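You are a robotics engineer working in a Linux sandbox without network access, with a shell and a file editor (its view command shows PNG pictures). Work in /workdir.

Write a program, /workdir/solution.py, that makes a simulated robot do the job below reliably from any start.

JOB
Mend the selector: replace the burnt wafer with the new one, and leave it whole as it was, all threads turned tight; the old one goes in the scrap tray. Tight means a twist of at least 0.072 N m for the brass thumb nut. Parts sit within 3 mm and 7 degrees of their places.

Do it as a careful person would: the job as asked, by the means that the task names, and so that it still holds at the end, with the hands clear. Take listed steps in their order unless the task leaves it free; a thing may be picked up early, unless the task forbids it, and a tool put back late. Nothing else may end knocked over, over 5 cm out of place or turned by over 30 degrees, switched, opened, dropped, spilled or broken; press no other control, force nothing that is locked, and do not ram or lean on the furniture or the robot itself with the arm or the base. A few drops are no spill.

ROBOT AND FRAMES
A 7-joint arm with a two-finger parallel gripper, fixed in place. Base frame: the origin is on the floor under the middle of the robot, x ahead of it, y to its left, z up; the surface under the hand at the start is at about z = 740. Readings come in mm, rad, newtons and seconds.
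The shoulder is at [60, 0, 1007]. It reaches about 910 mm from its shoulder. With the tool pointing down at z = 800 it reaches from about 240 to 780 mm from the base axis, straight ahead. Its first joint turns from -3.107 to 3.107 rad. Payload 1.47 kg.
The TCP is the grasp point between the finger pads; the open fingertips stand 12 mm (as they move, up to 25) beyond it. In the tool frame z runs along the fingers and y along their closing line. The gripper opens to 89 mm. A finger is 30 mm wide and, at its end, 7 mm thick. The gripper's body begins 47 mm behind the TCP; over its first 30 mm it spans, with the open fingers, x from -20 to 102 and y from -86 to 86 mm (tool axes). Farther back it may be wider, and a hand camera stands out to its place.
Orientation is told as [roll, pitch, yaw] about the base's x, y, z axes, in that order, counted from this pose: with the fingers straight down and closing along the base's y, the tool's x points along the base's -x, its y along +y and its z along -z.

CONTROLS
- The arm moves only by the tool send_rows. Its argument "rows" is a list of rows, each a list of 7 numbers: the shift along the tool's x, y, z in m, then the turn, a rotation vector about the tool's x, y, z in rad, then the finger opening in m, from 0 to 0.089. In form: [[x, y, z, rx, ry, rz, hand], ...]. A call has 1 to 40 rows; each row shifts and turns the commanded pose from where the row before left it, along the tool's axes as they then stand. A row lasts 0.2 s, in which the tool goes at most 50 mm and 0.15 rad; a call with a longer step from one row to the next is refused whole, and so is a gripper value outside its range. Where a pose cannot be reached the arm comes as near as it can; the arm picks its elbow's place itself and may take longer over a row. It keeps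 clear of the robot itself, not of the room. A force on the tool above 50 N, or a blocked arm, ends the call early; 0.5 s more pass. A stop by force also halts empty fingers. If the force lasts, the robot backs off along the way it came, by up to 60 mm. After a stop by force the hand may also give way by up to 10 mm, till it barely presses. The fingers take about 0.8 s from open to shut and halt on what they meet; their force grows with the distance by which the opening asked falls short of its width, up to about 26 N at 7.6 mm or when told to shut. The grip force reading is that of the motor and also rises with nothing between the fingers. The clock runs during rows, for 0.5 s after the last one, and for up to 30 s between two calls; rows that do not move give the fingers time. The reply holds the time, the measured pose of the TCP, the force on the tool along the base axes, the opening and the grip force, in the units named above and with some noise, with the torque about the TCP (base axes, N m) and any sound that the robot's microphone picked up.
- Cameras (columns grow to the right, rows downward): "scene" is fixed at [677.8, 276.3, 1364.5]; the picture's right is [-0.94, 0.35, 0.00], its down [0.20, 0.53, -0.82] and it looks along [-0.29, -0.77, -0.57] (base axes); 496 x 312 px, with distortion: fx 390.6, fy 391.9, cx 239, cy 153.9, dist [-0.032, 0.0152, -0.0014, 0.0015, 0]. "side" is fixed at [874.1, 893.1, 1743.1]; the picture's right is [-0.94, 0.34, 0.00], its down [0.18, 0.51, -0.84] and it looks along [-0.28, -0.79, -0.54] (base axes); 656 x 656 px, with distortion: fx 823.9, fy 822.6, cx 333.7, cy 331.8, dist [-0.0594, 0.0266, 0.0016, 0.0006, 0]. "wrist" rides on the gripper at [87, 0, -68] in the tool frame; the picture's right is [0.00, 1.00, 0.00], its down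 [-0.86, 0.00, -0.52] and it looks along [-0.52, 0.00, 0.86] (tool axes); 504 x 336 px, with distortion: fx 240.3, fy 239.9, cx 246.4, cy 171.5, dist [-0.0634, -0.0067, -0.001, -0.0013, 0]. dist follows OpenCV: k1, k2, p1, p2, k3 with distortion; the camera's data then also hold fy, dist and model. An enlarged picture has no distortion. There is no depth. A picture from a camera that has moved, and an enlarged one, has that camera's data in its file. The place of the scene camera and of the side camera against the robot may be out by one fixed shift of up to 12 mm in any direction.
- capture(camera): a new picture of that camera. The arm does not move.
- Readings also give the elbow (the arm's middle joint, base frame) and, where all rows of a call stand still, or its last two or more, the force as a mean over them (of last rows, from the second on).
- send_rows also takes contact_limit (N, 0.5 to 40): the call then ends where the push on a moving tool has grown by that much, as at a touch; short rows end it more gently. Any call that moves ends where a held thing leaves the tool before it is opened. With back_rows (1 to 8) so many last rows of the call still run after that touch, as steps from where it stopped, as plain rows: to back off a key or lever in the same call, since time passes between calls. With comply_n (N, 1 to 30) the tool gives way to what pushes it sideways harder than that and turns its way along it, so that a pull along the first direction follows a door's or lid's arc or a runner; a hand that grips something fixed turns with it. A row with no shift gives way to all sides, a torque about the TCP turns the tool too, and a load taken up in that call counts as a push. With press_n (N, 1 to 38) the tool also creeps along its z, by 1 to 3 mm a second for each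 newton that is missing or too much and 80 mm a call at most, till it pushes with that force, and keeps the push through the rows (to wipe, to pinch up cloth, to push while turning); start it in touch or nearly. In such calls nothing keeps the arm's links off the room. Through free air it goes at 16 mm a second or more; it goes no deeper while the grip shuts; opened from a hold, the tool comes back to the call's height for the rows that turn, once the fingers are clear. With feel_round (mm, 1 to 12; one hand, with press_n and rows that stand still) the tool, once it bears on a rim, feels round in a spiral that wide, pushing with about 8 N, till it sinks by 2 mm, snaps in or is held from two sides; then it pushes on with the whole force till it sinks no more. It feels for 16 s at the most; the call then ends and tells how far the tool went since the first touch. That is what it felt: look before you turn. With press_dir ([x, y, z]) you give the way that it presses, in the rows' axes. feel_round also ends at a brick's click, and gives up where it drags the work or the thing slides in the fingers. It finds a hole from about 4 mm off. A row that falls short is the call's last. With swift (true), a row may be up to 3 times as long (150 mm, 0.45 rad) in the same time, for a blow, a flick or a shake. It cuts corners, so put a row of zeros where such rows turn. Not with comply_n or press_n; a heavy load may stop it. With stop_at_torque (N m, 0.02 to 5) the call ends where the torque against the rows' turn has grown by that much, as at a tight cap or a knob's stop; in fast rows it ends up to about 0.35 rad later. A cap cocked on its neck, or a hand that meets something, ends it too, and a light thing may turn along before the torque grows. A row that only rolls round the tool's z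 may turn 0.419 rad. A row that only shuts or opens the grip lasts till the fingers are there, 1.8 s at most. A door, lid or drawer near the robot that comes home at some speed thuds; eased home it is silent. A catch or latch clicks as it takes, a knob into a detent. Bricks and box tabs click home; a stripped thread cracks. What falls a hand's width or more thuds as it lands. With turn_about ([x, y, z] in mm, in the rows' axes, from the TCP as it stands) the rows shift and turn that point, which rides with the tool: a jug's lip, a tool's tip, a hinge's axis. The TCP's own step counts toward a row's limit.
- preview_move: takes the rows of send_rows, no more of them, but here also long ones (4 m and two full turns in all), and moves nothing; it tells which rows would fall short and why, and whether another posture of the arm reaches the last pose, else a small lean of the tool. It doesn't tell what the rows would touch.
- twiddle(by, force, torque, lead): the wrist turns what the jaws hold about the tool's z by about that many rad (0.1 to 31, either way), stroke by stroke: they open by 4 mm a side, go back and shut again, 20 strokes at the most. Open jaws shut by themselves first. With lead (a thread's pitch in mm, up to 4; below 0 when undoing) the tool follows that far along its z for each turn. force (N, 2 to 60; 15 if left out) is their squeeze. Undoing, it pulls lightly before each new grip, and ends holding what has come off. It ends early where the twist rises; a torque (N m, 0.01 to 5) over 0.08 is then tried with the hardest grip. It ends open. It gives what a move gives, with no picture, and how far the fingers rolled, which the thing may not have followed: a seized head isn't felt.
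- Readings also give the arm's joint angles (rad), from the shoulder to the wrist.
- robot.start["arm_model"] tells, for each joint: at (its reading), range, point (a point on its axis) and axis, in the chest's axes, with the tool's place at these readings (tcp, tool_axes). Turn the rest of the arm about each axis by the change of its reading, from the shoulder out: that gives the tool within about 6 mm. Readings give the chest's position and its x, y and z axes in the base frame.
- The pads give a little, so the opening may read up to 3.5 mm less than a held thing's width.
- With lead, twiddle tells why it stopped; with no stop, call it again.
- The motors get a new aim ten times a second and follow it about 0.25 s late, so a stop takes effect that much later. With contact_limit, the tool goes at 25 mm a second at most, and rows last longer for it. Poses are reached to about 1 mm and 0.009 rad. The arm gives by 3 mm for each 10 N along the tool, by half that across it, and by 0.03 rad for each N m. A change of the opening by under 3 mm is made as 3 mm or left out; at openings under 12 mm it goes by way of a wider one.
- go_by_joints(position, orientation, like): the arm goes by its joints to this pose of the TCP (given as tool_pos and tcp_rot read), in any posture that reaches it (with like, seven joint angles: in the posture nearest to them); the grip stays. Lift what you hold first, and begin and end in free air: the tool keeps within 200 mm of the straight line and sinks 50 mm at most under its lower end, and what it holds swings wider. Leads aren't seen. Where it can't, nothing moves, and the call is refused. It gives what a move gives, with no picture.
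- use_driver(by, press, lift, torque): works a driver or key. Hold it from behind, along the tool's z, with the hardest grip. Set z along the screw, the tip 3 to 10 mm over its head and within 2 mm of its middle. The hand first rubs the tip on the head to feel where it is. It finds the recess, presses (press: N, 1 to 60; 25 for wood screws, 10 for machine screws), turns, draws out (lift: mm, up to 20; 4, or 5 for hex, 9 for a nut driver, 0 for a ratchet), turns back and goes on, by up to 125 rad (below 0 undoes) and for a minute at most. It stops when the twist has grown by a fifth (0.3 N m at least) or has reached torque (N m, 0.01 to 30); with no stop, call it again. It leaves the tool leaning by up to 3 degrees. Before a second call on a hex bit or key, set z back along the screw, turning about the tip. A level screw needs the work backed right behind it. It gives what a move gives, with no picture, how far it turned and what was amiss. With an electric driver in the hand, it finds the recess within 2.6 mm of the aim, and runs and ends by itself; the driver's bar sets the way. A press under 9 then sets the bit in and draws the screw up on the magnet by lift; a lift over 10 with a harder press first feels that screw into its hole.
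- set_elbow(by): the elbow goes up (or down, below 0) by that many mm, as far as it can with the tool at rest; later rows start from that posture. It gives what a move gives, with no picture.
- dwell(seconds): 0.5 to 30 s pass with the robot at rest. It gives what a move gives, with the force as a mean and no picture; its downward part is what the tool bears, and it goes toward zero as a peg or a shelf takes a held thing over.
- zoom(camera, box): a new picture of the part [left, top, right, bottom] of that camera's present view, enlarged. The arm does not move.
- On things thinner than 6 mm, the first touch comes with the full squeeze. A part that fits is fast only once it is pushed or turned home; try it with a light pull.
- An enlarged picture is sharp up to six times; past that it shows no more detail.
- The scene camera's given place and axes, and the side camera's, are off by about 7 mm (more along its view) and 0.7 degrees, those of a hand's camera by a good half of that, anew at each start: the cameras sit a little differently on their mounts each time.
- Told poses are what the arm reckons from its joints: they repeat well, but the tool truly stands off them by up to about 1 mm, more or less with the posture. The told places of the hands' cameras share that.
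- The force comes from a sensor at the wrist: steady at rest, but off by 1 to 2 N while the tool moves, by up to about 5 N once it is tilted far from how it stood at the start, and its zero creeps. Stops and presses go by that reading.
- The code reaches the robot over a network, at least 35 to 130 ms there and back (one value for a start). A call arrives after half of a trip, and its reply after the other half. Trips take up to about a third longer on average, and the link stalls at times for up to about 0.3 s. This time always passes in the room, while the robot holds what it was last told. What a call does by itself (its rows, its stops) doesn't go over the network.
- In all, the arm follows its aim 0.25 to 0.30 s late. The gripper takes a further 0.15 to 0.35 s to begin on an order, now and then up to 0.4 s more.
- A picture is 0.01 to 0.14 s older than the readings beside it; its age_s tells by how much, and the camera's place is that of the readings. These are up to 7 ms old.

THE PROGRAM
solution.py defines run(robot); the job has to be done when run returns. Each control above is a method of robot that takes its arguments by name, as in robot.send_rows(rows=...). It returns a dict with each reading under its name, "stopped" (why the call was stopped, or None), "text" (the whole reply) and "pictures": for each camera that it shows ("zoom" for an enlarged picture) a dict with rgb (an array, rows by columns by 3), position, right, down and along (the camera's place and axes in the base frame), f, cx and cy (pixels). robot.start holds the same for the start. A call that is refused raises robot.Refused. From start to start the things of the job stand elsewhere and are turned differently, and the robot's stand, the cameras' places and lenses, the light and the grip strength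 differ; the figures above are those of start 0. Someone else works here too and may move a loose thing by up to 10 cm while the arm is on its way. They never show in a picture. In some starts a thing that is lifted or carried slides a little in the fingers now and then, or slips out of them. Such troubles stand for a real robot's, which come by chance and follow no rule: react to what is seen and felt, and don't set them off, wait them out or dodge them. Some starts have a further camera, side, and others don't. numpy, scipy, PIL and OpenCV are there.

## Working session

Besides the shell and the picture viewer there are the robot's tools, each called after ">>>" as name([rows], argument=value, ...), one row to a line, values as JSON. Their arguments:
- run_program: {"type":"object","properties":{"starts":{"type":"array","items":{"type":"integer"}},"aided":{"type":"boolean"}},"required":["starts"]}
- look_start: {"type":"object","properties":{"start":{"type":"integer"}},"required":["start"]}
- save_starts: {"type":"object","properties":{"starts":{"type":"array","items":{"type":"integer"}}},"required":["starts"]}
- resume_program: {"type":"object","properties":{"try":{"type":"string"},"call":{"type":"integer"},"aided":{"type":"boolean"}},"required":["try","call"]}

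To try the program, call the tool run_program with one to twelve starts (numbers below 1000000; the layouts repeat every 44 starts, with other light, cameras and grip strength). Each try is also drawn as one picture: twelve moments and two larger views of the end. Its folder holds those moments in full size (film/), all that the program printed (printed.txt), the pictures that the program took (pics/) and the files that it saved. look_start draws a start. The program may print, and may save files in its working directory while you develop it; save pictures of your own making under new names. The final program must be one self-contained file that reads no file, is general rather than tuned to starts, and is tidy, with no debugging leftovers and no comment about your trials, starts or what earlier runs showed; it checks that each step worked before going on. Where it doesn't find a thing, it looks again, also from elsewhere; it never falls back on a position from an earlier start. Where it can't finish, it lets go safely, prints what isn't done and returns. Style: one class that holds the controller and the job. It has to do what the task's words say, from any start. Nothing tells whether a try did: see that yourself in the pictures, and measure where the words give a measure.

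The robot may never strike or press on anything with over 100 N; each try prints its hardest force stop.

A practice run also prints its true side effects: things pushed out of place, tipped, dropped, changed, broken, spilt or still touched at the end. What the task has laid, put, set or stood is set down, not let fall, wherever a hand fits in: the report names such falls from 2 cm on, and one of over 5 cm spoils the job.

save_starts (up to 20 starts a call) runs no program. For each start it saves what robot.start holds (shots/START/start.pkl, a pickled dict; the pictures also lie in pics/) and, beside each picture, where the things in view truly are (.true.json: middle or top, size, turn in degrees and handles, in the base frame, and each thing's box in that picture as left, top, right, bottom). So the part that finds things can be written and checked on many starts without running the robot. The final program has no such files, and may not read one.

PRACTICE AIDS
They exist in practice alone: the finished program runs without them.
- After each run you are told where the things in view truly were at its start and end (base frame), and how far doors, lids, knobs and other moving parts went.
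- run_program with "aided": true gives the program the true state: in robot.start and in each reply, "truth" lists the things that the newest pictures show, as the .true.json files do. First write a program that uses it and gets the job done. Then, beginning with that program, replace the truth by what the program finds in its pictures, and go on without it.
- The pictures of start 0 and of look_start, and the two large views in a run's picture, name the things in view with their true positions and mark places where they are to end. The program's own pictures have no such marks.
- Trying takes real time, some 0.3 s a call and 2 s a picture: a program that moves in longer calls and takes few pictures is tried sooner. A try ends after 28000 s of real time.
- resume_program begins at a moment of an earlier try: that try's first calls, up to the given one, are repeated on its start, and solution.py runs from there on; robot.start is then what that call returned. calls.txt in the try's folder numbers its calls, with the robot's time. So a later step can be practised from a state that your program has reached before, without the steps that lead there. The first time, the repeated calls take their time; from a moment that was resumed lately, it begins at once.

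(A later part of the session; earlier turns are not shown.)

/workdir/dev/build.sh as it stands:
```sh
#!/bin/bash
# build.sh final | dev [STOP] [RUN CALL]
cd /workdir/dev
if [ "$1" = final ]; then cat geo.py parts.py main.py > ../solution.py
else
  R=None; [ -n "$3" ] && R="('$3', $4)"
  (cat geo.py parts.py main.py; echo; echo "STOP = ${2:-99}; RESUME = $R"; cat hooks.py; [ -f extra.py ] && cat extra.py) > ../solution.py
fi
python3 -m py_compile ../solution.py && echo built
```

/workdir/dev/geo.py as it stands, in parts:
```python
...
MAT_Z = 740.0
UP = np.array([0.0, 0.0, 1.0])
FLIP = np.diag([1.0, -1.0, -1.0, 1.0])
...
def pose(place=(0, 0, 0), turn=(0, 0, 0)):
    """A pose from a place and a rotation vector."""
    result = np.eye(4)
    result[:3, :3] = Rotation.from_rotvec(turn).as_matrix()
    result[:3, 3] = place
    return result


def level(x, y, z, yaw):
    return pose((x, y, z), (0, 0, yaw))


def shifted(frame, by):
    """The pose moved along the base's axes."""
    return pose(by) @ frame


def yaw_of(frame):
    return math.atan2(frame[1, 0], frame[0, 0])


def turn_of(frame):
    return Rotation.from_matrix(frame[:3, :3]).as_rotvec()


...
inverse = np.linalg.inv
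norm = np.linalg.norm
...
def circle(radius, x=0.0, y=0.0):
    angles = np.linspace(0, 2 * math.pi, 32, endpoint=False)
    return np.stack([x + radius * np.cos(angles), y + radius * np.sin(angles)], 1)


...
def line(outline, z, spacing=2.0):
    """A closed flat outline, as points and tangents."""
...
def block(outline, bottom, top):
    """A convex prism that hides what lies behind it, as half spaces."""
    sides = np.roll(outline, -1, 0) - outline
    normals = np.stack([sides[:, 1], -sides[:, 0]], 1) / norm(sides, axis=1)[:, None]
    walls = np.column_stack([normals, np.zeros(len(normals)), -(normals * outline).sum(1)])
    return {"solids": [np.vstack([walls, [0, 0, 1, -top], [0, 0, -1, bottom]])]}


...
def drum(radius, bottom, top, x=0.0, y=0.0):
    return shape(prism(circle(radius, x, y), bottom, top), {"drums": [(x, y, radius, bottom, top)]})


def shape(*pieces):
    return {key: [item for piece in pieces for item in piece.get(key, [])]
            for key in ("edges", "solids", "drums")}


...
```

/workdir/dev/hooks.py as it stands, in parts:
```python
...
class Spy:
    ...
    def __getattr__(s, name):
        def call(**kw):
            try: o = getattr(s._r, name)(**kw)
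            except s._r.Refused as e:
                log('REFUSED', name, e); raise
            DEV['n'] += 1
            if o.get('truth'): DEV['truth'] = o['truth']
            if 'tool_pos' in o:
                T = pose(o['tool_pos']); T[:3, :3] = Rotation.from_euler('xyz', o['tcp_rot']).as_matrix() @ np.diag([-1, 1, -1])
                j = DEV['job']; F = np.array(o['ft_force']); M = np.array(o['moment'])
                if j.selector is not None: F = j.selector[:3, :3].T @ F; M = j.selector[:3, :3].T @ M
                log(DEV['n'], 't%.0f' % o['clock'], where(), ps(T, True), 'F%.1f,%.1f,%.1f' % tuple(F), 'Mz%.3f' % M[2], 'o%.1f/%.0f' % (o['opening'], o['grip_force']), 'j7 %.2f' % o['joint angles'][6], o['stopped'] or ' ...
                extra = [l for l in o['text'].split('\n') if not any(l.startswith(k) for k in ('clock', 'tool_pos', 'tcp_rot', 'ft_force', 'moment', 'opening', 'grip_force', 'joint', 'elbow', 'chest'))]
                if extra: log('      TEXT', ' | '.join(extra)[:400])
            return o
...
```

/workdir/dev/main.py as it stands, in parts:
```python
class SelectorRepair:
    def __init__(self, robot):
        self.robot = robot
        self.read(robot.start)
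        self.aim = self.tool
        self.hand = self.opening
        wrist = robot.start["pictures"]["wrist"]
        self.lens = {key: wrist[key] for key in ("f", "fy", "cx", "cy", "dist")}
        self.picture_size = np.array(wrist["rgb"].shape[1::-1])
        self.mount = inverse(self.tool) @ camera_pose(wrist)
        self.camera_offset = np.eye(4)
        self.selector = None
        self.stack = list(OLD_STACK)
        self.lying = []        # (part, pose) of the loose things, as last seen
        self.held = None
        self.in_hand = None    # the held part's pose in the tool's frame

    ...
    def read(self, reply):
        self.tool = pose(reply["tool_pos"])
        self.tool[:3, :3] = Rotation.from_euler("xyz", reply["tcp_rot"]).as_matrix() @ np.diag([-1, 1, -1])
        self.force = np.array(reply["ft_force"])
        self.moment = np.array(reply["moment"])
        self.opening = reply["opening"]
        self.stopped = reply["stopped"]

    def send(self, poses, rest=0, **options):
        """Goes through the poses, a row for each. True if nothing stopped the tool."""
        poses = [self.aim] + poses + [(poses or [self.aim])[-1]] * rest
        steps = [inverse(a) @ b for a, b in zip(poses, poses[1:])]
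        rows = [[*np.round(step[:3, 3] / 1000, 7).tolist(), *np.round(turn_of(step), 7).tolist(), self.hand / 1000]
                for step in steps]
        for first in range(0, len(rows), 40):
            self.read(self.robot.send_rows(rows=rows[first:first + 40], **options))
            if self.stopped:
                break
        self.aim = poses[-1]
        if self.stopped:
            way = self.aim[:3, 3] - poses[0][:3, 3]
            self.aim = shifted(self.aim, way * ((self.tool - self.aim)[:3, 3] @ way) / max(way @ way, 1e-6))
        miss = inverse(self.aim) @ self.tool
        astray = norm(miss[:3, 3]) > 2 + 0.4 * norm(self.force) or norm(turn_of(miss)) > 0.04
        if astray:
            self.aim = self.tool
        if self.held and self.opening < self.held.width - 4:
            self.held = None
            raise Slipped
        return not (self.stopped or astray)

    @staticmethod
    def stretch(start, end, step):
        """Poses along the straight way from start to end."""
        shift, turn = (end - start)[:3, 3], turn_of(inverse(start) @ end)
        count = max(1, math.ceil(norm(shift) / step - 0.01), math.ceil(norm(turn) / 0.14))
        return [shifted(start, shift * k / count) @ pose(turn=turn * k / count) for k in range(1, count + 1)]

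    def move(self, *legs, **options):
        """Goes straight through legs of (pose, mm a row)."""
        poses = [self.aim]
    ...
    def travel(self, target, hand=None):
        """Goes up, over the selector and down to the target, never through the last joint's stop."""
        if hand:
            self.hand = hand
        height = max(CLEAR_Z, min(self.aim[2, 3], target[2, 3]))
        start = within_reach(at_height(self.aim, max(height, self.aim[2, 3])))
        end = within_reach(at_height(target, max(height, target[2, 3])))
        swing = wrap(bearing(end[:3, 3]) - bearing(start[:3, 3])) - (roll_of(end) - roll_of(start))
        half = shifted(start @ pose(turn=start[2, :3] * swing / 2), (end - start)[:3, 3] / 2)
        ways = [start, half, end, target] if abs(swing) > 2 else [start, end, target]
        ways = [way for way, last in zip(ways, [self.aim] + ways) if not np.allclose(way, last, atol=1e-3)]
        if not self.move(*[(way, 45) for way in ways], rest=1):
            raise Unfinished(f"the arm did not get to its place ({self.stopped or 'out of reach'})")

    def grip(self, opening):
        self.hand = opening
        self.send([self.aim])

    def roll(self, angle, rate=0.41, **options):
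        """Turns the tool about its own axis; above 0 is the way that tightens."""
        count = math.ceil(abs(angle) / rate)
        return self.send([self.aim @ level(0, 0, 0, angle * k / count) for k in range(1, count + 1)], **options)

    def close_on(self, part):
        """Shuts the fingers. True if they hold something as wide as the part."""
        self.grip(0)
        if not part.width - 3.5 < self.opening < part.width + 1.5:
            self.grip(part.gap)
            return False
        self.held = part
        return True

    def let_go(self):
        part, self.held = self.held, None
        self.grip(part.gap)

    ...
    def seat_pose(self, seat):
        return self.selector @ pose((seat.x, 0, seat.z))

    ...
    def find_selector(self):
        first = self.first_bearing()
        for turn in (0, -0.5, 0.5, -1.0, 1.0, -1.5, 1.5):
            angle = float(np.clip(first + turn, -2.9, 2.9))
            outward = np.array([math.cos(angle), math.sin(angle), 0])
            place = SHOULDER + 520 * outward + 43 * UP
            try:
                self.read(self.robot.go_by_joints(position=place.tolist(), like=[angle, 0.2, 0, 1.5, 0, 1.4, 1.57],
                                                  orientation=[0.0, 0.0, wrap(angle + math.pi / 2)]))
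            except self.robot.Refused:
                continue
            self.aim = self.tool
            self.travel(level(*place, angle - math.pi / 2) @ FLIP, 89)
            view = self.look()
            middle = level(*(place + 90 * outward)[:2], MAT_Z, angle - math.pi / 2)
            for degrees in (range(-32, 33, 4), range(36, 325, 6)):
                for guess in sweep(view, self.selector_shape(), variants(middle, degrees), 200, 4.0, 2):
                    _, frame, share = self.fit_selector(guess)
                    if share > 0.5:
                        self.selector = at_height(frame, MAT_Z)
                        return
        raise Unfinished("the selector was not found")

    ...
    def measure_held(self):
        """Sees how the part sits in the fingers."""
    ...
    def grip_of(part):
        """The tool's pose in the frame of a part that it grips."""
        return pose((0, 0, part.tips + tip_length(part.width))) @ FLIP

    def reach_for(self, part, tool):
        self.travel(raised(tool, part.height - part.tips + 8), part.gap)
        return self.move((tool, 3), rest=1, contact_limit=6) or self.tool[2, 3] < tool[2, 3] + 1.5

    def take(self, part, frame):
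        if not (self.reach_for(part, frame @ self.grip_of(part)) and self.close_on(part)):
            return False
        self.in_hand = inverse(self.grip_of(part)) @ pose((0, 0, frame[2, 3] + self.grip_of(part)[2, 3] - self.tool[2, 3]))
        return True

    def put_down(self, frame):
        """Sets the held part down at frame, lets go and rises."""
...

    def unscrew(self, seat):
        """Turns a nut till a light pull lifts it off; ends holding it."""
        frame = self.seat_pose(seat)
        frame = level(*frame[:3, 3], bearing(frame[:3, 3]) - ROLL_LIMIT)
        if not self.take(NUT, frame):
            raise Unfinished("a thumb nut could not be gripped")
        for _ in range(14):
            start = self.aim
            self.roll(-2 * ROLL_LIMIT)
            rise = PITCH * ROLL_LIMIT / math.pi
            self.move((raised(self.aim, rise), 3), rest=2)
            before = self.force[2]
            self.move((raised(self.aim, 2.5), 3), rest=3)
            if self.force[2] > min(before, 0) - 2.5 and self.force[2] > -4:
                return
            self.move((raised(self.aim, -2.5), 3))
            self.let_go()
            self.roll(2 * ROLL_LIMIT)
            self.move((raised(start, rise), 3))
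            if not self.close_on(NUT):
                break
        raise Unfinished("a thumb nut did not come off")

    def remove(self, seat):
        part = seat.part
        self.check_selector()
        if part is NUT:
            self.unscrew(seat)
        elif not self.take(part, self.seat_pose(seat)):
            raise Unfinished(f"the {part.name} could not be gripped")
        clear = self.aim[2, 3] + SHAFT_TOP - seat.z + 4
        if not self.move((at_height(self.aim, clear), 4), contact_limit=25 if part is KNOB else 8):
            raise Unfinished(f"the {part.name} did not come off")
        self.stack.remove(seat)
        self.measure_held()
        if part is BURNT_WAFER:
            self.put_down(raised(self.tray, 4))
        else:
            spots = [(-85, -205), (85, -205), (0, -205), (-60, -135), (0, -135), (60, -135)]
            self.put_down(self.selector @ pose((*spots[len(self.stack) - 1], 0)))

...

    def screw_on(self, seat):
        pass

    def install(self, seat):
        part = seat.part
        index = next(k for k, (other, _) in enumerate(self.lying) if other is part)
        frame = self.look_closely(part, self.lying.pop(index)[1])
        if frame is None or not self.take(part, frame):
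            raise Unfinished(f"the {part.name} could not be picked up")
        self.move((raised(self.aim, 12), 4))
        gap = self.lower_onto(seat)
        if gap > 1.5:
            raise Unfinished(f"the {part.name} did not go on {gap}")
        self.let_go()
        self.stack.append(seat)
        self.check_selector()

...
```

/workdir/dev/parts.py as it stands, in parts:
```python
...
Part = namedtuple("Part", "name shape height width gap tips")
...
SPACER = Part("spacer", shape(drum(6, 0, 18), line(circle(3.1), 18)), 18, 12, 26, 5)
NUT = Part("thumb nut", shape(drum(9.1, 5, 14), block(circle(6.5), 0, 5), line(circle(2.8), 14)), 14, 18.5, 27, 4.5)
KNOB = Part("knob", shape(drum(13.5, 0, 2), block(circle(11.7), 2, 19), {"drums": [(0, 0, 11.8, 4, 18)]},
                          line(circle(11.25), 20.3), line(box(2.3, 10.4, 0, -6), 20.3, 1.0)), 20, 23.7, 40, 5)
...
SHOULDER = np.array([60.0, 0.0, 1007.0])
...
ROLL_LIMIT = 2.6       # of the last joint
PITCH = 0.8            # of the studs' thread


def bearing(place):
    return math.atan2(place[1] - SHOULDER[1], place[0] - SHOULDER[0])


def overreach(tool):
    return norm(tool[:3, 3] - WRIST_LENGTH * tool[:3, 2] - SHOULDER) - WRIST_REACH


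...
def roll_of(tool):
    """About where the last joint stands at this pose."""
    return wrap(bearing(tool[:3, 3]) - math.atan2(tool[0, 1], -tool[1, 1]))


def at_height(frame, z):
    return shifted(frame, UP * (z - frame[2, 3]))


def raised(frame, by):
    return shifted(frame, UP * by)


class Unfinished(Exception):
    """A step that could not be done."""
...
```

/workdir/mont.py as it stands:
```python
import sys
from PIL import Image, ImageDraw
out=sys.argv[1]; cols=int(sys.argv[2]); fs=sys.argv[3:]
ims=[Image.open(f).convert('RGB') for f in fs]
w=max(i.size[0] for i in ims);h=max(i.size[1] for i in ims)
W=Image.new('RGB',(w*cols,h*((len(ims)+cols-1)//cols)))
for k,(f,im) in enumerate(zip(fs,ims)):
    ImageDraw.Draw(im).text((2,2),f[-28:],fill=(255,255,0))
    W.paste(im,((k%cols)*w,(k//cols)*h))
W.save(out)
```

>>> run_program(starts=[0,5], aided=true)

```text
start 0: the program crashed; ended at 156 s after 96 calls; force stops 0; side effects: none; picture: runs/015_start0/film.png
truly, at the start (base frame, mm): switch spacer middle [500.0, -455.0, 783.0], turned -135.0 degrees; switch spacer middle [500.0, -455.0, 807.0], turned -135.0 degrees; switch spacer middle [500.0, -455.0, 831.0], turned -135.0 degrees; green wafer middle [477.0, -477.0, 795.0], turned -135.0 degrees; new wafer middle [269.0, -551.0, 765.0], turned -136.0 degrees; scale plate middle [477.0, -477.0, 842.0], turned -135.0 degrees; brass thumb nut middle [500.0, -455.0, 852.0], turned -135.0 degrees; brass thumb nut middle [455.0, -500.0, 852.0], turned -135.0 degrees; selector knob middle [477.0, -477.0, 858.0], turned -135.0 degrees; burnt wafer middle [477.0, -477.0, 819.0], turned -135.0 degrees; scrap top [684.0, -359.0, 744.0], turned -155.0 degrees; parking board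 middle [339.0, -622.0, 751.0], turned -136.0 degrees
truly, at the end (base frame, mm): switch spacer middle [500.0, -455.0, 783.0], turned -135.0 degrees; switch spacer middle [500.0, -455.0, 807.0], turned -135.0 degrees; switch spacer middle [500.0, -455.0, 831.0], turned -135.0 degrees; green wafer middle [477.0, -477.0, 795.0], turned -135.0 degrees; new wafer middle [269.0, -551.0, 765.0], turned -136.0 degrees; scale plate middle [477.0, -477.0, 842.0], turned -135.0 degrees; brass thumb nut middle [500.0, -455.0, 852.0], turned -135.0 degrees; brass thumb nut middle [442.0, -490.0, 781.0], turned 16.0 degrees; selector knob middle [339.0, -426.0, 750.0], turned -133.0 degrees; burnt wafer middle [477.0, -477.0, 819.0], turned -135.0 degrees; scrap top [684.0, -359.0, 744.0], turned -155.0 degrees; selector base middle [477.0, -477.0, 800.0], turned -135.0 degrees; parking board middle [339.0, -622.0, 751.0], turned -136.0 degrees; scrap tray middle [684.0, -359.0, 752.0], turned -155.0 degrees; selector leaflet middle [611.0, -788.0, 873.0], turned -139.0 degrees
Traceback (most recent call last):
  File "solution.py", line 863, in run
    job.run()
    ~~~~~~~^^
  File "solution.py", line 772, in run
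    step(*arguments)
    ~~~~^^^^^^^^^^^^
  File "solution.py", line 858, in wrapped
    try: return fn(*a)
                ~~^^^^
  File "solution.py", line 723, in remove
    self.put_down(self.selector @ pose((*spots[len(self.stack) - 1], 0)))
    ~~~~~~~~~~~~~^^^^^^^^^^^^^^^^^^^^^^^^^^^^^^^^^^^^^^^^^^^^^^^^^^^^^^^^
  File "solution.py", line 678, in put_down
    self.travel(raised(tool, 12))
    ~~~~~~~~~~~^^^^^^^^^^^^^^^^^^
  File "solution.py", line 491, in travel
    if not self.move(*[(way, 45) for way in ways], rest=1):
           ~~~~~~~~~^^^^^^^^^^^^^^^^^^^^^^^^^^^^^^^^^^^^^^
  File "solution.py", line 478, in move
    return self.send(poses[1:], **options)
           ~~~~~~~~~^^^^^^^^^^^^^^^^^^^^^^
  File "solution.py", line 463, in send
    raise Slipped
<run_path>.Slipped

start 5: the program ran to its end; ended at 24 s after 13 calls; force stops 0; side effects: none; picture: runs/015_start5/film.png
truly, at the start (base frame, mm): switch spacer middle [500.0, -525.0, 783.0], turned -135.0 degrees; switch spacer middle [500.0, -525.0, 807.0], turned -135.0 degrees; switch spacer middle [500.0, -525.0, 831.0], turned -135.0 degrees; green wafer middle [477.0, -548.0, 795.0], turned -135.0 degrees; new wafer middle [291.0, -642.0, 765.0], turned -141.0 degrees; scale plate middle [477.0, -548.0, 842.0], turned -135.0 degrees; brass thumb nut middle [500.0, -525.0, 852.0], turned -135.0 degrees; brass thumb nut middle [455.0, -571.0, 852.0], turned -135.0 degrees; selector knob middle [477.0, -548.0, 858.0], turned -135.0 degrees; burnt wafer middle [477.0, -548.0, 819.0], turned -135.0 degrees; scrap top [668.0, -435.0, 744.0], turned -164.0 degrees; selector base middle [477.0, -548.0, 800.0], turned -135.0 degrees; scrap tray middle [668.0, -435.0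, 752.0], turned -164.0 degrees
truly, at the end (base frame, mm): switch spacer middle [500.0, -525.0, 783.0], turned -135.0 degrees; switch spacer middle [455.0, -571.0, 783.0], turned -135.0 degrees; switch spacer middle [500.0, -525.0, 807.0], turned -135.0 degrees; switch spacer middle [455.0, -571.0, 807.0], turned -135.0 degrees; switch spacer middle [500.0, -525.0, 831.0], turned -135.0 degrees; green wafer middle [477.0, -548.0, 795.0], turned -135.0 degrees; new wafer middle [291.0, -642.0, 765.0], turned -141.0 degrees; scale plate middle [477.0, -548.0, 842.0], turned -135.0 degrees; brass thumb nut middle [500.0, -525.0, 852.0], turned -135.0 degrees; brass thumb nut middle [455.0, -571.0, 852.0], turned -135.0 degrees; selector knob middle [477.0, -548.0, 858.0], turned -135.0 degrees; burnt wafer middle [477.0, -548.0, 819.0], turned -135.0 degrees; scrap top [668.0, -435.0, 744.0], turned -164.0 degrees; scrap tray middle [668.0, -435.0, 752.0], turned -164.0 degrees; selector base middle [477.0, -548.0, 800.0], turned -135.0 degrees; yellow duster middle [880.0, -218.0, 740.0], its own corners [[888.0, -18.0, 741.0], [689.0, -228.0, 741.0], [869.0, -407.0, 741.0], [1068.0, -197.0, 743.0]], 100% lying open
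Not done: the arm did not get to its place (out of reach)
```

```bash
cd /workdir; cut -c1-170 runs/015_start0/log.txt | head -75; echo ...; tail -22 runs/015_start0/log.txt | cut -c1-170; echo; cut -c1-200 runs/015_start5/log.txt | tail -8
```

```text
== STEP 0 prepare [] at call 0 cpu 0
1 t2 find_selector<prepare (458.80 -333.40 1050.10 | 0.0 0.2 -130.0) F0.4,0.2,0.0 Mz0.010 o88.9/0 j7 1.57  
2 t3 move<travel<find_selector (458.40 -335.10 1050.20 | 0.2 -0.2 -130.1) F0.5,0.1,-0.2 Mz0.010 o88.9/0 j7 1.57  
    4 FIT fit_selector<find_selector<prepare selector (476.22 -475.26 742.29 | -0.3 0.4 -135.0) q0.80 hand [  93.36 -102.66  308.52] [-0.5   0.64 -4.85]
5 t6 move<travel<calibrate_camera (-30.15 1.30 209.90 | 0.2 -0.4 -3.4) F-0.6,-0.1,0.3 Mz0.010 o88.9/0 j7 1.59  
    6 FIT fit_selector<calibrate_camera<prepare selector (-0.25 -0.18 3.54 | 0.1 0.0 0.0) q0.82 hand [ 27.76   0.77 206.5 ] [-0.15  0.47  3.46]
7 t13 move<travel<calibrate_camera (24.75 -2.57 174.97 | -0.6 0.6 176.5) F-0.4,0.1,-0.0 Mz0.010 o88.9/0 j7 -1.47  
    8 FIT fit_selector<calibrate_camera<prepare selector (1.05 5.81 3.99 | 0.6 -0.8 -0.0) q0.82 hand [ 24.88   4.17 170.76] [   0.03   -0.34 -176.45]
9 t17 move<travel<calibrate_camera (-2.32 -30.35 173.95 | -0.5 -0.2 86.1) F-0.0,0.1,0.1 Mz-0.000 o88.9/0 j7 0.06  
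    10 FIT fit_selector<calibrate_camera<prepare selector (3.54 2.66 4.08 | -0.1 -0.7 0.1) q0.73 hand [ 31.22   1.68 170.18] [ -0.32  -0.17 -86.02]
11 t21 move<travel<calibrate_camera (0.51 -0.28 154.11 | 0.4 -0.6 -3.8) F-0.2,0.2,0.2 Mz-0.000 o88.9/0 j7 1.54  
    12 FIT fit_selector<calibrate_camera<prepare selector (0.25 0.12 4.44 | 0.1 -0.0 -0.0) q0.81 hand [ -2.43   0.98 149.75] [-0.34  0.61  3.81]
    12 FIT calibrate_camera<prepare selector (0.55 2.91 0.02 | 0.3 -0.4 0.0) q0.79 hand [ -1.38  -1.6  154.18] [-0.11  0.14  3.84]
13 t24 move<travel<search (-229.34 -20.06 218.70 | 0.1 -0.2 0.2) F-0.1,0.1,0.1 Mz0.000 o88.9/0 j7 1.86  
    15 FIT search<prepare scrap tray (-229.74 62.94 0.00 | 0.0 0.0 -20.4) q0.82 hand [ -1.16 -81.96 218.49] [ -0.16   0.12 -20.5 ]
16 t28 move<travel<search (186.63 -85.05 219.60 | 0.1 -0.2 0.1) F-0.2,-0.2,0.2 Mz0.010 o88.9/0 j7 1.11  
    18 FIT search<prepare new wafer (198.94 -95.41 22.00 | 0.0 0.0 -0.7) q0.94 hand [ 12.47  11.46 197.63] [-0.12  0.18 -0.82]
== STEP 1 remove [('knob', 0)] at call 18 cpu 7
19 t31 move<travel<check_selector (-9.07 0.58 169.20 | 0.1 -0.2 0.2) F-0.4,0.4,-0.1 Mz0.010 o88.9/0 j7 1.48  
    20 FIT check_selector<remove selector (0.04 0.02 0.00 | 0.0 0.0 -0.0) q0.78 hand [  8.43   1.4  168.93] [-0.1   0.19 -0.14]
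21 t32 move<travel<reach_for (0.97 0.44 160.70 | 0.2 -0.2 0.2) F-0.2,0.2,0.1 Mz0.010 o40.3/0 j7 1.46  
22 t35 move<reach_for<take (0.90 0.65 137.10 | 0.2 -0.2 0.2) F0.1,0.5,0.3 Mz0.010 o40.3/0 j7 1.46  
23 t36 grip<close_on<take (0.97 -0.70 137.10 | -0.1 -0.2 0.1) F-0.4,-3.5,1.5 Mz0.010 o23.7/26 j7 1.46  
      TEXT mean force: [-0.88, 1.2, 0.96]
24 t38 move<remove (0.83 0.29 154.70 | 0.2 -0.2 0.2) F-0.1,0.3,-0.4 Mz0.000 o23.7/26 j7 1.46  
      TEXT heard: pop
    25 FIT measure_held<remove knob (0.15 1.42 125.76 | 0.8 -1.7 -0.5) q0.54 hand [-0.55 -0.3  28.84] [ 0.6  -1.49 -0.61]
    25 FIT measure_held<remove knob (-0.39 1.33 125.51 | 0.2 -0.2 -1.8) q0.51 hand [-1.09 -0.21 29.09] [ 0.    0.   -1.89]
26 t40 move<travel<put_down (62.37 -134.85 40.00 | -0.1 -0.3 1.9) F-0.1,0.1,0.0 Mz0.000 o23.7/26 j7 1.28  
27 t42 move<put_down<remove (62.52 -134.43 29.30 | -0.1 -0.3 1.8) F-0.3,0.0,0.6 Mz0.010 o23.7/26 j7 1.28 stopped in row 8: the force on the tool changed by as much as was
      TEXT stopped in row 8: the force on the tool changed by as much as was asked; the commanded pose now lies on the row's line, as far along as the tool got
28 t44 grip<let_go<put_down (62.52 -134.43 29.30 | -0.1 -0.3 1.9) F-0.3,0.0,0.2 Mz0.010 o39.5/0 j7 1.28  
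      TEXT mean force: [0.17, 0.04, 0.34]
29 t45 move<put_down<remove (62.23 -135.00 57.00 | -0.1 -0.3 1.9) F-0.1,0.3,-0.2 Mz0.010 o39.5/0 j7 1.28  
== STEP 2 remove [('thumb nut', 32)] at call 29 cpu 8
30 t47 move<travel<check_selector (-9.35 0.30 169.80 | -0.0 0.1 -0.0) F-0.4,0.6,0.1 Mz0.000 o39.5/0 j7 1.47  
    31 FIT check_selector<remove selector (-0.05 0.06 0.00 | 0.0 0.0 -0.0) q0.82 hand [  9.66   0.77 169.98] [-0.03 -0.15 -0.04]
32 t50 move<travel<reach_for (32.93 0.28 152.30 | 0.2 0.0 -65.7) F-0.2,0.2,0.0 Mz0.000 o26.8/0 j7 2.48  
33 t52 move<reach_for<take (33.36 0.14 134.30 | 0.2 0.0 -65.7) F-0.3,0.4,0.1 Mz0.000 o26.8/0 j7 2.48  
34 t53 grip<close_on<take (31.80 -0.42 134.50 | 0.0 -0.1 -65.6) F-2.4,-1.6,0.3 Mz0.020 o18.7/26 j7 2.48  
      TEXT mean force: [0.45, 1.69, 0.29]
35 t56 roll<unscrew<remove (32.08 -0.57 135.00 | 0.2 0.0 -127.6) F-2.1,-1.3,0.1 Mz0.020 o18.5/26 j7 -2.36  
36 t58 move<unscrew<remove (32.08 -0.57 135.00 | 0.2 0.0 -127.6) F-2.3,-1.6,0.1 Mz0.020 o18.5/26 j7 -2.36  
      TEXT mean force: [0.58, 2.56, 0.27]
37 t59 move<unscrew<remove (32.16 -0.64 135.00 | 0.2 0.0 -127.7) F-2.7,0.4,-5.8 Mz0.020 o18.5/26 j7 -2.36  
      TEXT mean force: [2.12, 1.67, -5.41]
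38 t60 move<unscrew<remove (32.16 -0.64 135.00 | 0.2 0.0 -127.7) F-2.8,-2.1,-0.4 Mz0.020 o18.5/26 j7 -2.36  
39 t61 grip<let_go<unscrew (33.22 0.14 135.30 | 0.2 0.0 -127.7) F-0.1,0.7,-0.1 Mz0.010 o26.8/0 j7 -2.36  
      TEXT mean force: [0.61, 1.1, -0.58]
40 t64 roll<unscrew<remove (32.65 0.42 135.00 | -0.1 0.1 -65.6) F-0.2,0.4,-0.3 Mz0.000 o26.8/0 j7 2.48  
41 t65 move<unscrew<remove (33.07 0.42 135.20 | -0.1 0.1 -65.4) F-0.1,0.1,0.0 Mz0.010 o26.8/0 j7 2.48  
      TEXT mean force: [0.13, -0.07, -0.06]
42 t66 grip<close_on<unscrew (32.08 0.00 135.00 | -0.2 0.0 -65.4) F-2.0,-1.6,0.5 Mz0.010 o18.5/26 j7 2.48  
      TEXT mean force: [0.21, 1.32, 0.22]
43 t70 roll<unscrew<remove (32.44 -0.21 135.60 | 0.2 0.1 -127.6) F-2.5,-1.3,0.5 Mz0.000 o18.5/26 j7 -2.37  
44 t71 move<unscrew<remove (32.44 -0.21 135.60 | 0.2 0.0 -127.7) F-2.6,-1.2,0.1 Mz0.010 o18.5/26 j7 -2.37  
      TEXT mean force: [1.03, 2.41, 0.13]
45 t72 move<unscrew<remove (32.51 -0.14 135.60 | 0.2 0.0 -127.7) F-2.7,0.3,-3.3 Mz0.020 o18.5/26 j7 -2.37  
      TEXT mean force: [2.21, 1.43, -3.34]
46 t73 move<unscrew<remove (32.51 -0.14 135.60 | 0.2 0.0 -127.8) F-2.7,-1.3,0.0 Mz0.020 o18.5/26 j7 -2.37  
47 t74 grip<let_go<unscrew (33.50 0.42 136.40 | 0.2 0.0 -127.8) F0.1,0.5,-0.2 Mz0.000 o26.8/0 j7 -2.37  
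      TEXT mean force: [0.5, 0.75, -0.66]
48 t77 roll<unscrew<remove (33.50 0.28 136.10 | -0.0 -0.1 -66.2) F-0.2,0.4,0.2 Mz0.010 o26.8/0 j7 2.49  
49 t78 move<unscrew<remove (33.15 0.50 135.90 | 0.0 -0.1 -65.8) F-0.1,0.2,0.0 Mz0.010 o26.8/0 j7 2.48  
      TEXT mean force: [0.22, -0.02, 0.06]
50 t79 grip<close_on<unscrew (31.87 0.21 136.20 | -0.1 -0.1 -65.8) F-2.2,-1.5,0.5 Mz0.000 o18.5/26 j7 2.48  
      TEXT mean force: [0.34, 1.48, 0.34]
51 t83 roll<unscrew<remove (32.58 -0.07 136.50 | 0.2 0.1 -127.7) F-2.8,-1.1,0.0 Mz-0.010 o18.5/26 j7 -2.35  
52 t84 move<unscrew<remove (32.58 -0.07 136.50 | 0.2 0.0 -127.6) F-2.7,-1.4,-0.1 Mz0.000 o18.5/26 j7 -2.35  
      TEXT mean force: [0.95, 2.8, -0.05]
53 t85 move<unscrew<remove (32.58 -0.07 136.50 | 0.2 0.0 -127.6) F-2.8,0.8,-4.8 Mz0.000 o18.5/26 j7 -2.35  
      TEXT mean force: [2.52, 1.3, -4.66]
54 t86 move<unscrew<remove (32.58 -0.07 136.50 | 0.2 0.0 -127.8) F-2.9,-1.6,-0.3 Mz0.010 o18.5/26 j7 -2.35  
55 t87 grip<let_go<unscrew (33.43 0.64 136.70 | 0.2 0.0 -127.8) F0.1,0.1,0.1 Mz0.000 o26.8/0 j7 -2.36  
      TEXT mean force: [0.46, 1.09, -0.16]
...
      TEXT mean force: [1.08, 2.3, 0.43]
85 t139 move<unscrew<remove (32.58 -0.21 139.60 | 0.1 0.0 -127.8) F-2.8,0.4,-3.1 Mz-0.010 o18.5/26 j7 -2.36  
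      TEXT mean force: [2.15, 1.73, -3.15]
86 t139 move<unscrew<remove (32.58 -0.21 139.60 | 0.0 0.0 -127.8) F-2.8,-1.4,0.2 Mz-0.010 o18.5/26 j7 -2.36  
87 t141 grip<let_go<unscrew (33.71 0.49 139.50 | 0.0 0.0 -127.8) F-0.1,0.2,-0.1 Mz0.000 o26.8/0 j7 -2.36  
      TEXT mean force: [0.66, 1.18, -0.05]
88 t144 roll<unscrew<remove (33.92 0.42 139.70 | 0.1 0.1 -65.9) F0.1,0.4,0.0 Mz0.000 o26.8/0 j7 2.48  
89 t145 move<unscrew<remove (33.57 0.35 139.50 | 0.1 0.1 -65.6) F-0.1,0.3,0.1 Mz-0.010 o26.8/0 j7 2.48  
      TEXT mean force: [0.32, 0.07, 0.14]
90 t146 grip<close_on<unscrew (31.87 -0.07 139.30 | -0.1 0.1 -65.5) F-2.6,-1.1,0.5 Mz-0.020 o18.7/26 j7 2.48  
      TEXT mean force: [0.58, 1.24, 0.28]
91 t149 roll<unscrew<remove (32.72 -0.21 139.80 | 0.0 0.1 -127.4) F-2.2,-1.2,0.2 Mz0.000 o18.7/26 j7 -2.36  
92 t150 move<unscrew<remove (32.72 -0.21 139.80 | 0.0 0.1 -127.5) F-2.3,-1.0,0.0 Mz0.000 o18.7/26 j7 -2.36  
      TEXT mean force: [0.88, 2.31, 0.13]
93 t152 move<unscrew<remove (32.79 -0.14 142.80 | 0.0 0.2 -127.7) F-0.5,0.4,0.1 Mz0.000 o18.7/25 j7 -2.36  
      TEXT mean force: [0.54, 0.46, 0.08]
94 t154 move<remove (33.07 0.71 163.00 | 0.0 0.3 -127.6) F-0.4,-0.2,-0.1 Mz0.000 o18.7/26 j7 -2.37  
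    95 FIT measure_held<remove thumb nut (32.03 -0.33 135.04 | 0.0 -1.1 -127.6) q0.56 hand [ 2.42 -0.16 27.92] [ 0.04 -1.36 -0.  ]
    95 FIT measure_held<remove thumb nut (33.24 1.24 133.47 | -0.0 0.3 -127.6) q0.46 hand [ 0.44 -0.16 29.5 ] [-0.  0.  0.]
96 t156 move<travel<put_down (21.89 -47.23 170.30 | 0.0 0.3 149.7) F0.1,0.4,0.0 Mz0.000 o0.0/21 j7 -1.01 stopped in row 12: the held thing left the tool; the commanded po
      TEXT heard: thud | stopped in row 12: the held thing left the tool; the commanded pose is now the measured one
!!  Slipped()

9 t17 move<travel<calibrate_camera (-3.25 -29.81 174.21 | -0.1 0.3 82.4) F-0.3,-0.1,0.1 Mz0.010 o88.8/0 j7 0.05  
    10 FIT fit_selector<calibrate_camera<prepare selector (-3.66 -4.19 -1.82 | 0.1 0.5 -0.1) q0.75 hand [ 26.66  -4.12 175.57] [  0.32   0.22 -82.49]
11 t21 move<travel<calibrate_camera (0.66 -0.60 153.80 | -0.3 -0.1 -7.5) F-0.2,0.1,-0.1 Mz-0.010 o88.8/0 j7 1.52  
    12 FIT fit_selector<calibrate_camera<prepare selector (-0.37 -0.47 -1.75 | -0.0 0.1 -0.1) q0.80 hand [ -1.7   -0.69 155.6 ] [0.14 0.2  7.42]
    12 FIT calibrate_camera<prepare selector (0.12 -3.74 0.01 | -0.2 0.1 -0.0) q0.75 hand [ -1.11   2.48 153.73] [0.17 0.12 7.49]
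13 t24 move<travel<search (-229.69 -20.40 217.70 | -0.2 -0.4 -0.4) F-0.2,0.1,0.1 Mz0.000 o88.8/0 j7 1.75  
!!  Unfinished('the arm did not get to its place (out of reach)')
== END 13 offset [ 2.34 -0.31 -2.38] [-0.05  0.2   0.13] selector [ 477.59 -547.75  740.  ]
```

```bash
cd /workdir && rm -f m1.png && ls runs/015_start0/film | tail -3 && python3 mont.py m1.png 3 runs/015_start0/ov_025_*.jpg runs/015_start0/ov_095_*.jpg runs/015_start0/ov_031*.jpg runs/015_start0/ov_018*.jpg
```

```text
09_131s.png
10_146s.png
11_156s.png
```

View /workdir/m1.png

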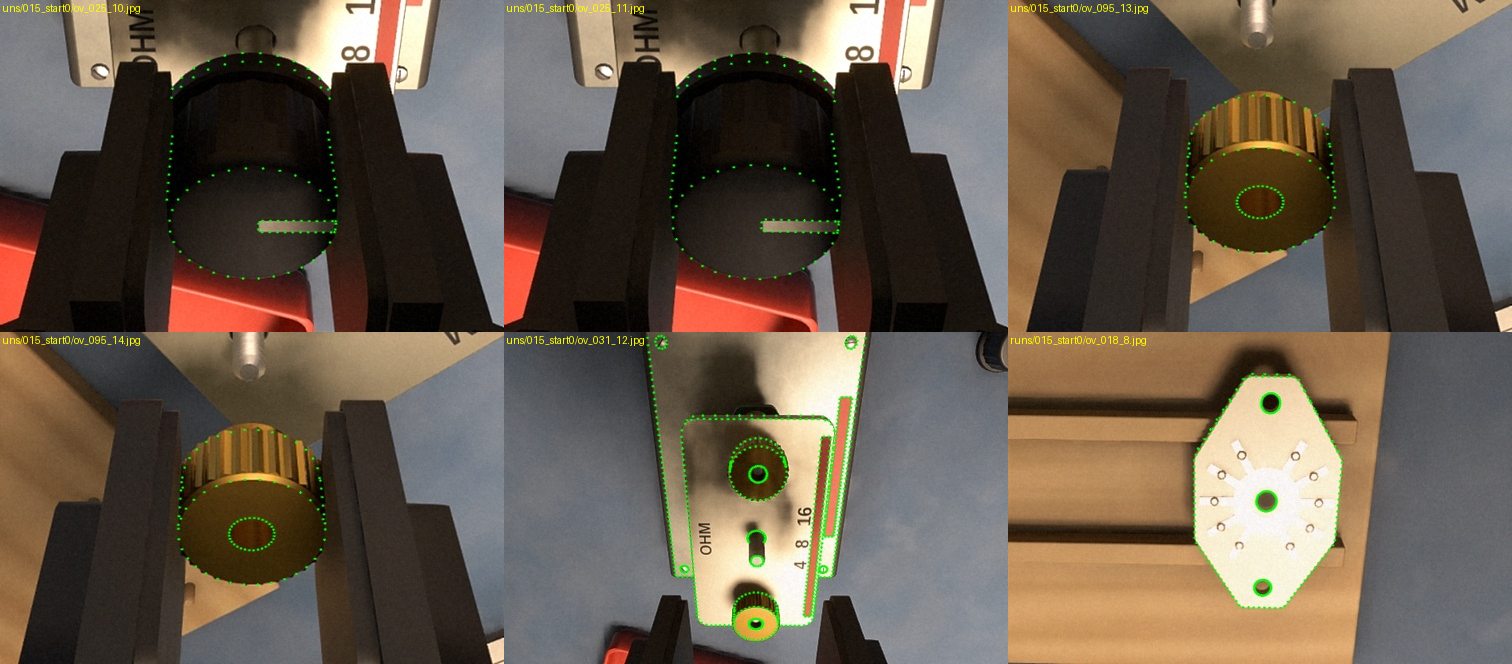

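```bash
cd /workdir/dev && python3 - <<'EOF'
s=open('main.py').read()
def rep(start,end,new):
    global s
    i=s.index(start); j=s.index(end,i); s=s[:i]+new+s[j:]
rep('    def send(','    @staticmethod\n    def stretch','''    def send(self, course, rest=0, **options):
        """Sends a row for each item of the course: a pose to go to, or a finger opening. True if nothing stopped it."""
        start, rows = self.aim, []
        for item in course + [None] * rest:
            step = np.eye(4)
            if isinstance(item, np.ndarray):
                step, self.aim = inverse(self.aim) @ item, item
            elif item is not None:
                self.hand = item
            rows.append(np.round([*step[:3, 3] / 1000, *turn_of(step), self.hand / 1000], 7).tolist())
        for first in range(0, len(rows), 40):
            self.read(self.robot.send_rows(rows=rows[first:first + 40], **options))
            if self.stopped:
                way = (self.aim - start)[:3, 3]
                self.aim = shifted(self.aim, way * ((self.tool - self.aim)[:3, 3] @ way) / max(way @ way, 1e-6))
                break
        miss = inverse(self.aim) @ self.tool
        astray = norm(miss[:3, 3]) > 4 + 0.4 * norm(self.force) or norm(turn_of(miss)) > 0.04
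        if astray or "now the measured one" in (self.stopped or ""):
            self.aim = self.tool
        if self.held and self.opening < self.held.width - 4:
            self.held = None
            raise Slipped
        return not (self.stopped or astray)

''')
s=s.replace('''            raise Unfinished(f"the arm did not get to its place ({self.stopped or 'out of reach'})")
''','''            raise Unfinished(f"the arm did not get to its place ({self.stopped or 'out of reach'})")
        self.aim = shifted(self.aim, 0.3 * (self.tool - self.aim)[:3, 3])
''')
rep('    def grip(self','    def close_on','''    def grip(self, opening):
        self.send([opening])

    @staticmethod
    def rolled(start, angle, rate=0.41):
        """Poses that turn the tool about its own axis; above 0 is the way that tightens."""
        count = math.ceil(abs(angle) / rate)
        return [start @ level(0, 0, 0, angle * k / count) for k in range(1, count + 1)]

''')
s=s.replace('''            self.aim = self.tool
            self.travel(level(*place, angle - math.pi / 2) @ FLIP, 89)
''','''            self.aim = level(*place, angle - math.pi / 2) @ FLIP
            self.send([89])
''')
s=s.replace("self.selector = at_height(frame, MAT_Z)","self.selector = level(*frame[:2, 3], MAT_Z, yaw_of(frame))")
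rep('    def unscrew','    def remove','''    def unscrew(self, seat):
        """Turns a nut till a light pull lifts it off; ends holding it."""
        place = self.seat_pose(seat)[:3, 3]
        frame = level(*place, bearing(place) - ROLL_LIMIT)
        start = frame @ self.grip_of(NUT)
        self.in_hand = inverse(self.grip_of(NUT))
        if not self.reach_for(NUT, start):
            raise Unfinished("a thumb nut could not be reached")
        for _ in range(14):
            turns = self.rolled(start, -2 * ROLL_LIMIT)
            self.send([0] + turns + [raised(turns[-1], STROKE_RISE + 3.5)], rest=3)
            if abs(self.opening - NUT.width) > 3:
                break
            if self.tool[2, 3] > self.aim[2, 3] - 1.6 and self.force[2] > -3:
                self.held = NUT
                return
            end, start = raised(turns[-1], STROKE_RISE), raised(start, STROKE_RISE)
            self.send([end, NUT.gap] + self.rolled(end, 2 * ROLL_LIMIT))
        raise Unfinished("a thumb nut did not come off")

''')
rep('    def screw_on','    def install','''    def screw_on(self, seat, gap):
        """Turns down a nut that sits on its stud, gap mm over its seat."""
        place = self.seat_pose(seat)[:3, 3]
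        frame = level(*place, bearing(place) + ROLL_LIMIT)
        start = raised(frame @ self.grip_of(NUT), gap)
        back = roll_of(self.aim) + ROLL_LIMIT
        self.send(self.rolled(self.aim, -back) + [start])
        for k in range(11):
            pressed = raised(start, -STROKE_RISE - 0.7)
            self.send([0, pressed])
            if not self.send(self.rolled(pressed, 2 * ROLL_LIMIT, 0.41 if k < 6 else 0.15), rest=2, stop_at_torque=0.05):
                break
            start = raised(start, -STROKE_RISE)
            end = start @ level(0, 0, 0, 2 * ROLL_LIMIT)
            if k == 0:
                self.send([raised(end, 3.5)], rest=3)
            self.send([end, NUT.gap] + self.rolled(end, -2 * ROLL_LIMIT))
        self.send([], rest=3)
        for k in range(6):
            self.send(self.rolled(self.aim, 0.04), rest=3)
        self.grip(NUT.gap)

    def press_home(self, seat):
        tool = self.seat_pose(seat) @ inverse(self.in_hand)
        for k in range(8):
            self.send([raised(self.aim, -1.5)], rest=3)
            if self.force[2] > 22:
                break
        self.send([at_height(self.aim, self.tool[2, 3])])

''')
s=s.replace('''        if gap > 1.5:
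            raise Unfinished(f"the {part.name} did not go on {gap}")
        self.let_go()
''','''        if gap > (7 if part is NUT else 11 if part is KNOB else 1.5):
            raise Unfinished(f"the {part.name} did not go on {gap}")
        if part is KNOB:
            self.press_home(seat)
        self.let_go()
        if part is NUT:
            self.screw_on(seat, gap)
''')
s=s.replace('''        self.stack.remove(seat)
        self.measure_held()
''','''        self.stack.remove(seat)
''')
s=s.replace("self.put_down(raised(self.tray, 4))","self.put_down(self.tray_spot())")
s=s.replace('''    def unscrew(self''','''    def tray_spot(self):
        frame = level(*self.tray[:2, 3], MAT_Z + 4, yaw_of(self.selector))
        tool = frame @ inverse(self.in_hand)
        axis = np.cross(tool[:3, 3] - SHOULDER, UP)
        for lean in np.arange(0, 0.5, 0.02):
            leaned = pose(frame[:3, 3]) @ pose(turn=axis / norm(axis) * lean) @ pose(-frame[:3, 3]) @ frame
            if overreach(raised(leaned @ inverse(self.in_hand), 40)) < 0:
                break
        return raised(leaned, 40 * math.sin(lean))

    def unscrew(self''')
s=s.replace('''        if not self.take(NUT, frame):''','''XX''')
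open('main.py','w').write(s)
p=open('parts.py').read()
p=p.replace("PITCH = 0.8            # of the studs' thread\n","STROKE_RISE = 0.8 * ROLL_LIMIT / math.pi   # of a nut in one stroke of the last joint\n")
p=p.replace('''NUT = Part("thumb nut", shape(drum(9.1, 5, 14), block(circle(6.5), 0, 5), line(circle(2.8), 14)), 14, 18.5, 27, 4.5)''','''NUT = Part("thumb nut", shape(block(circle(9), 5, 13.5), block(circle(6.5), 0, 5), {"drums": [(0, 0, 9.25, 5.5, 13)]},
                              line(circle(8.8), 14), line(circle(9.2), 5.2, 4.0), line(circle(2.8), 14)), 14, 18.5, 27, 4.5)''')
open('parts.py','w').write(p)
h=open('hooks.py').read()
h=h.replace("'elbow', 'chest'))]","'elbow', 'chest', 'mean force', 'stopped'))]").replace("o['stopped'] or '', o.get('sound', '') or '')","(o['stopped'] or '')[11:75])")
h=h.replace("'F%.1f,%.1f,%.1f' % tuple(F)","'F%.1f,%.1f,%.1f' % tuple(F), ('m%.1f' % o['mean force'][2]) if 'mean force' in o else ''")
open('hooks.py','w').write(h)
EOF
./build.sh dev
```

```text
built
```

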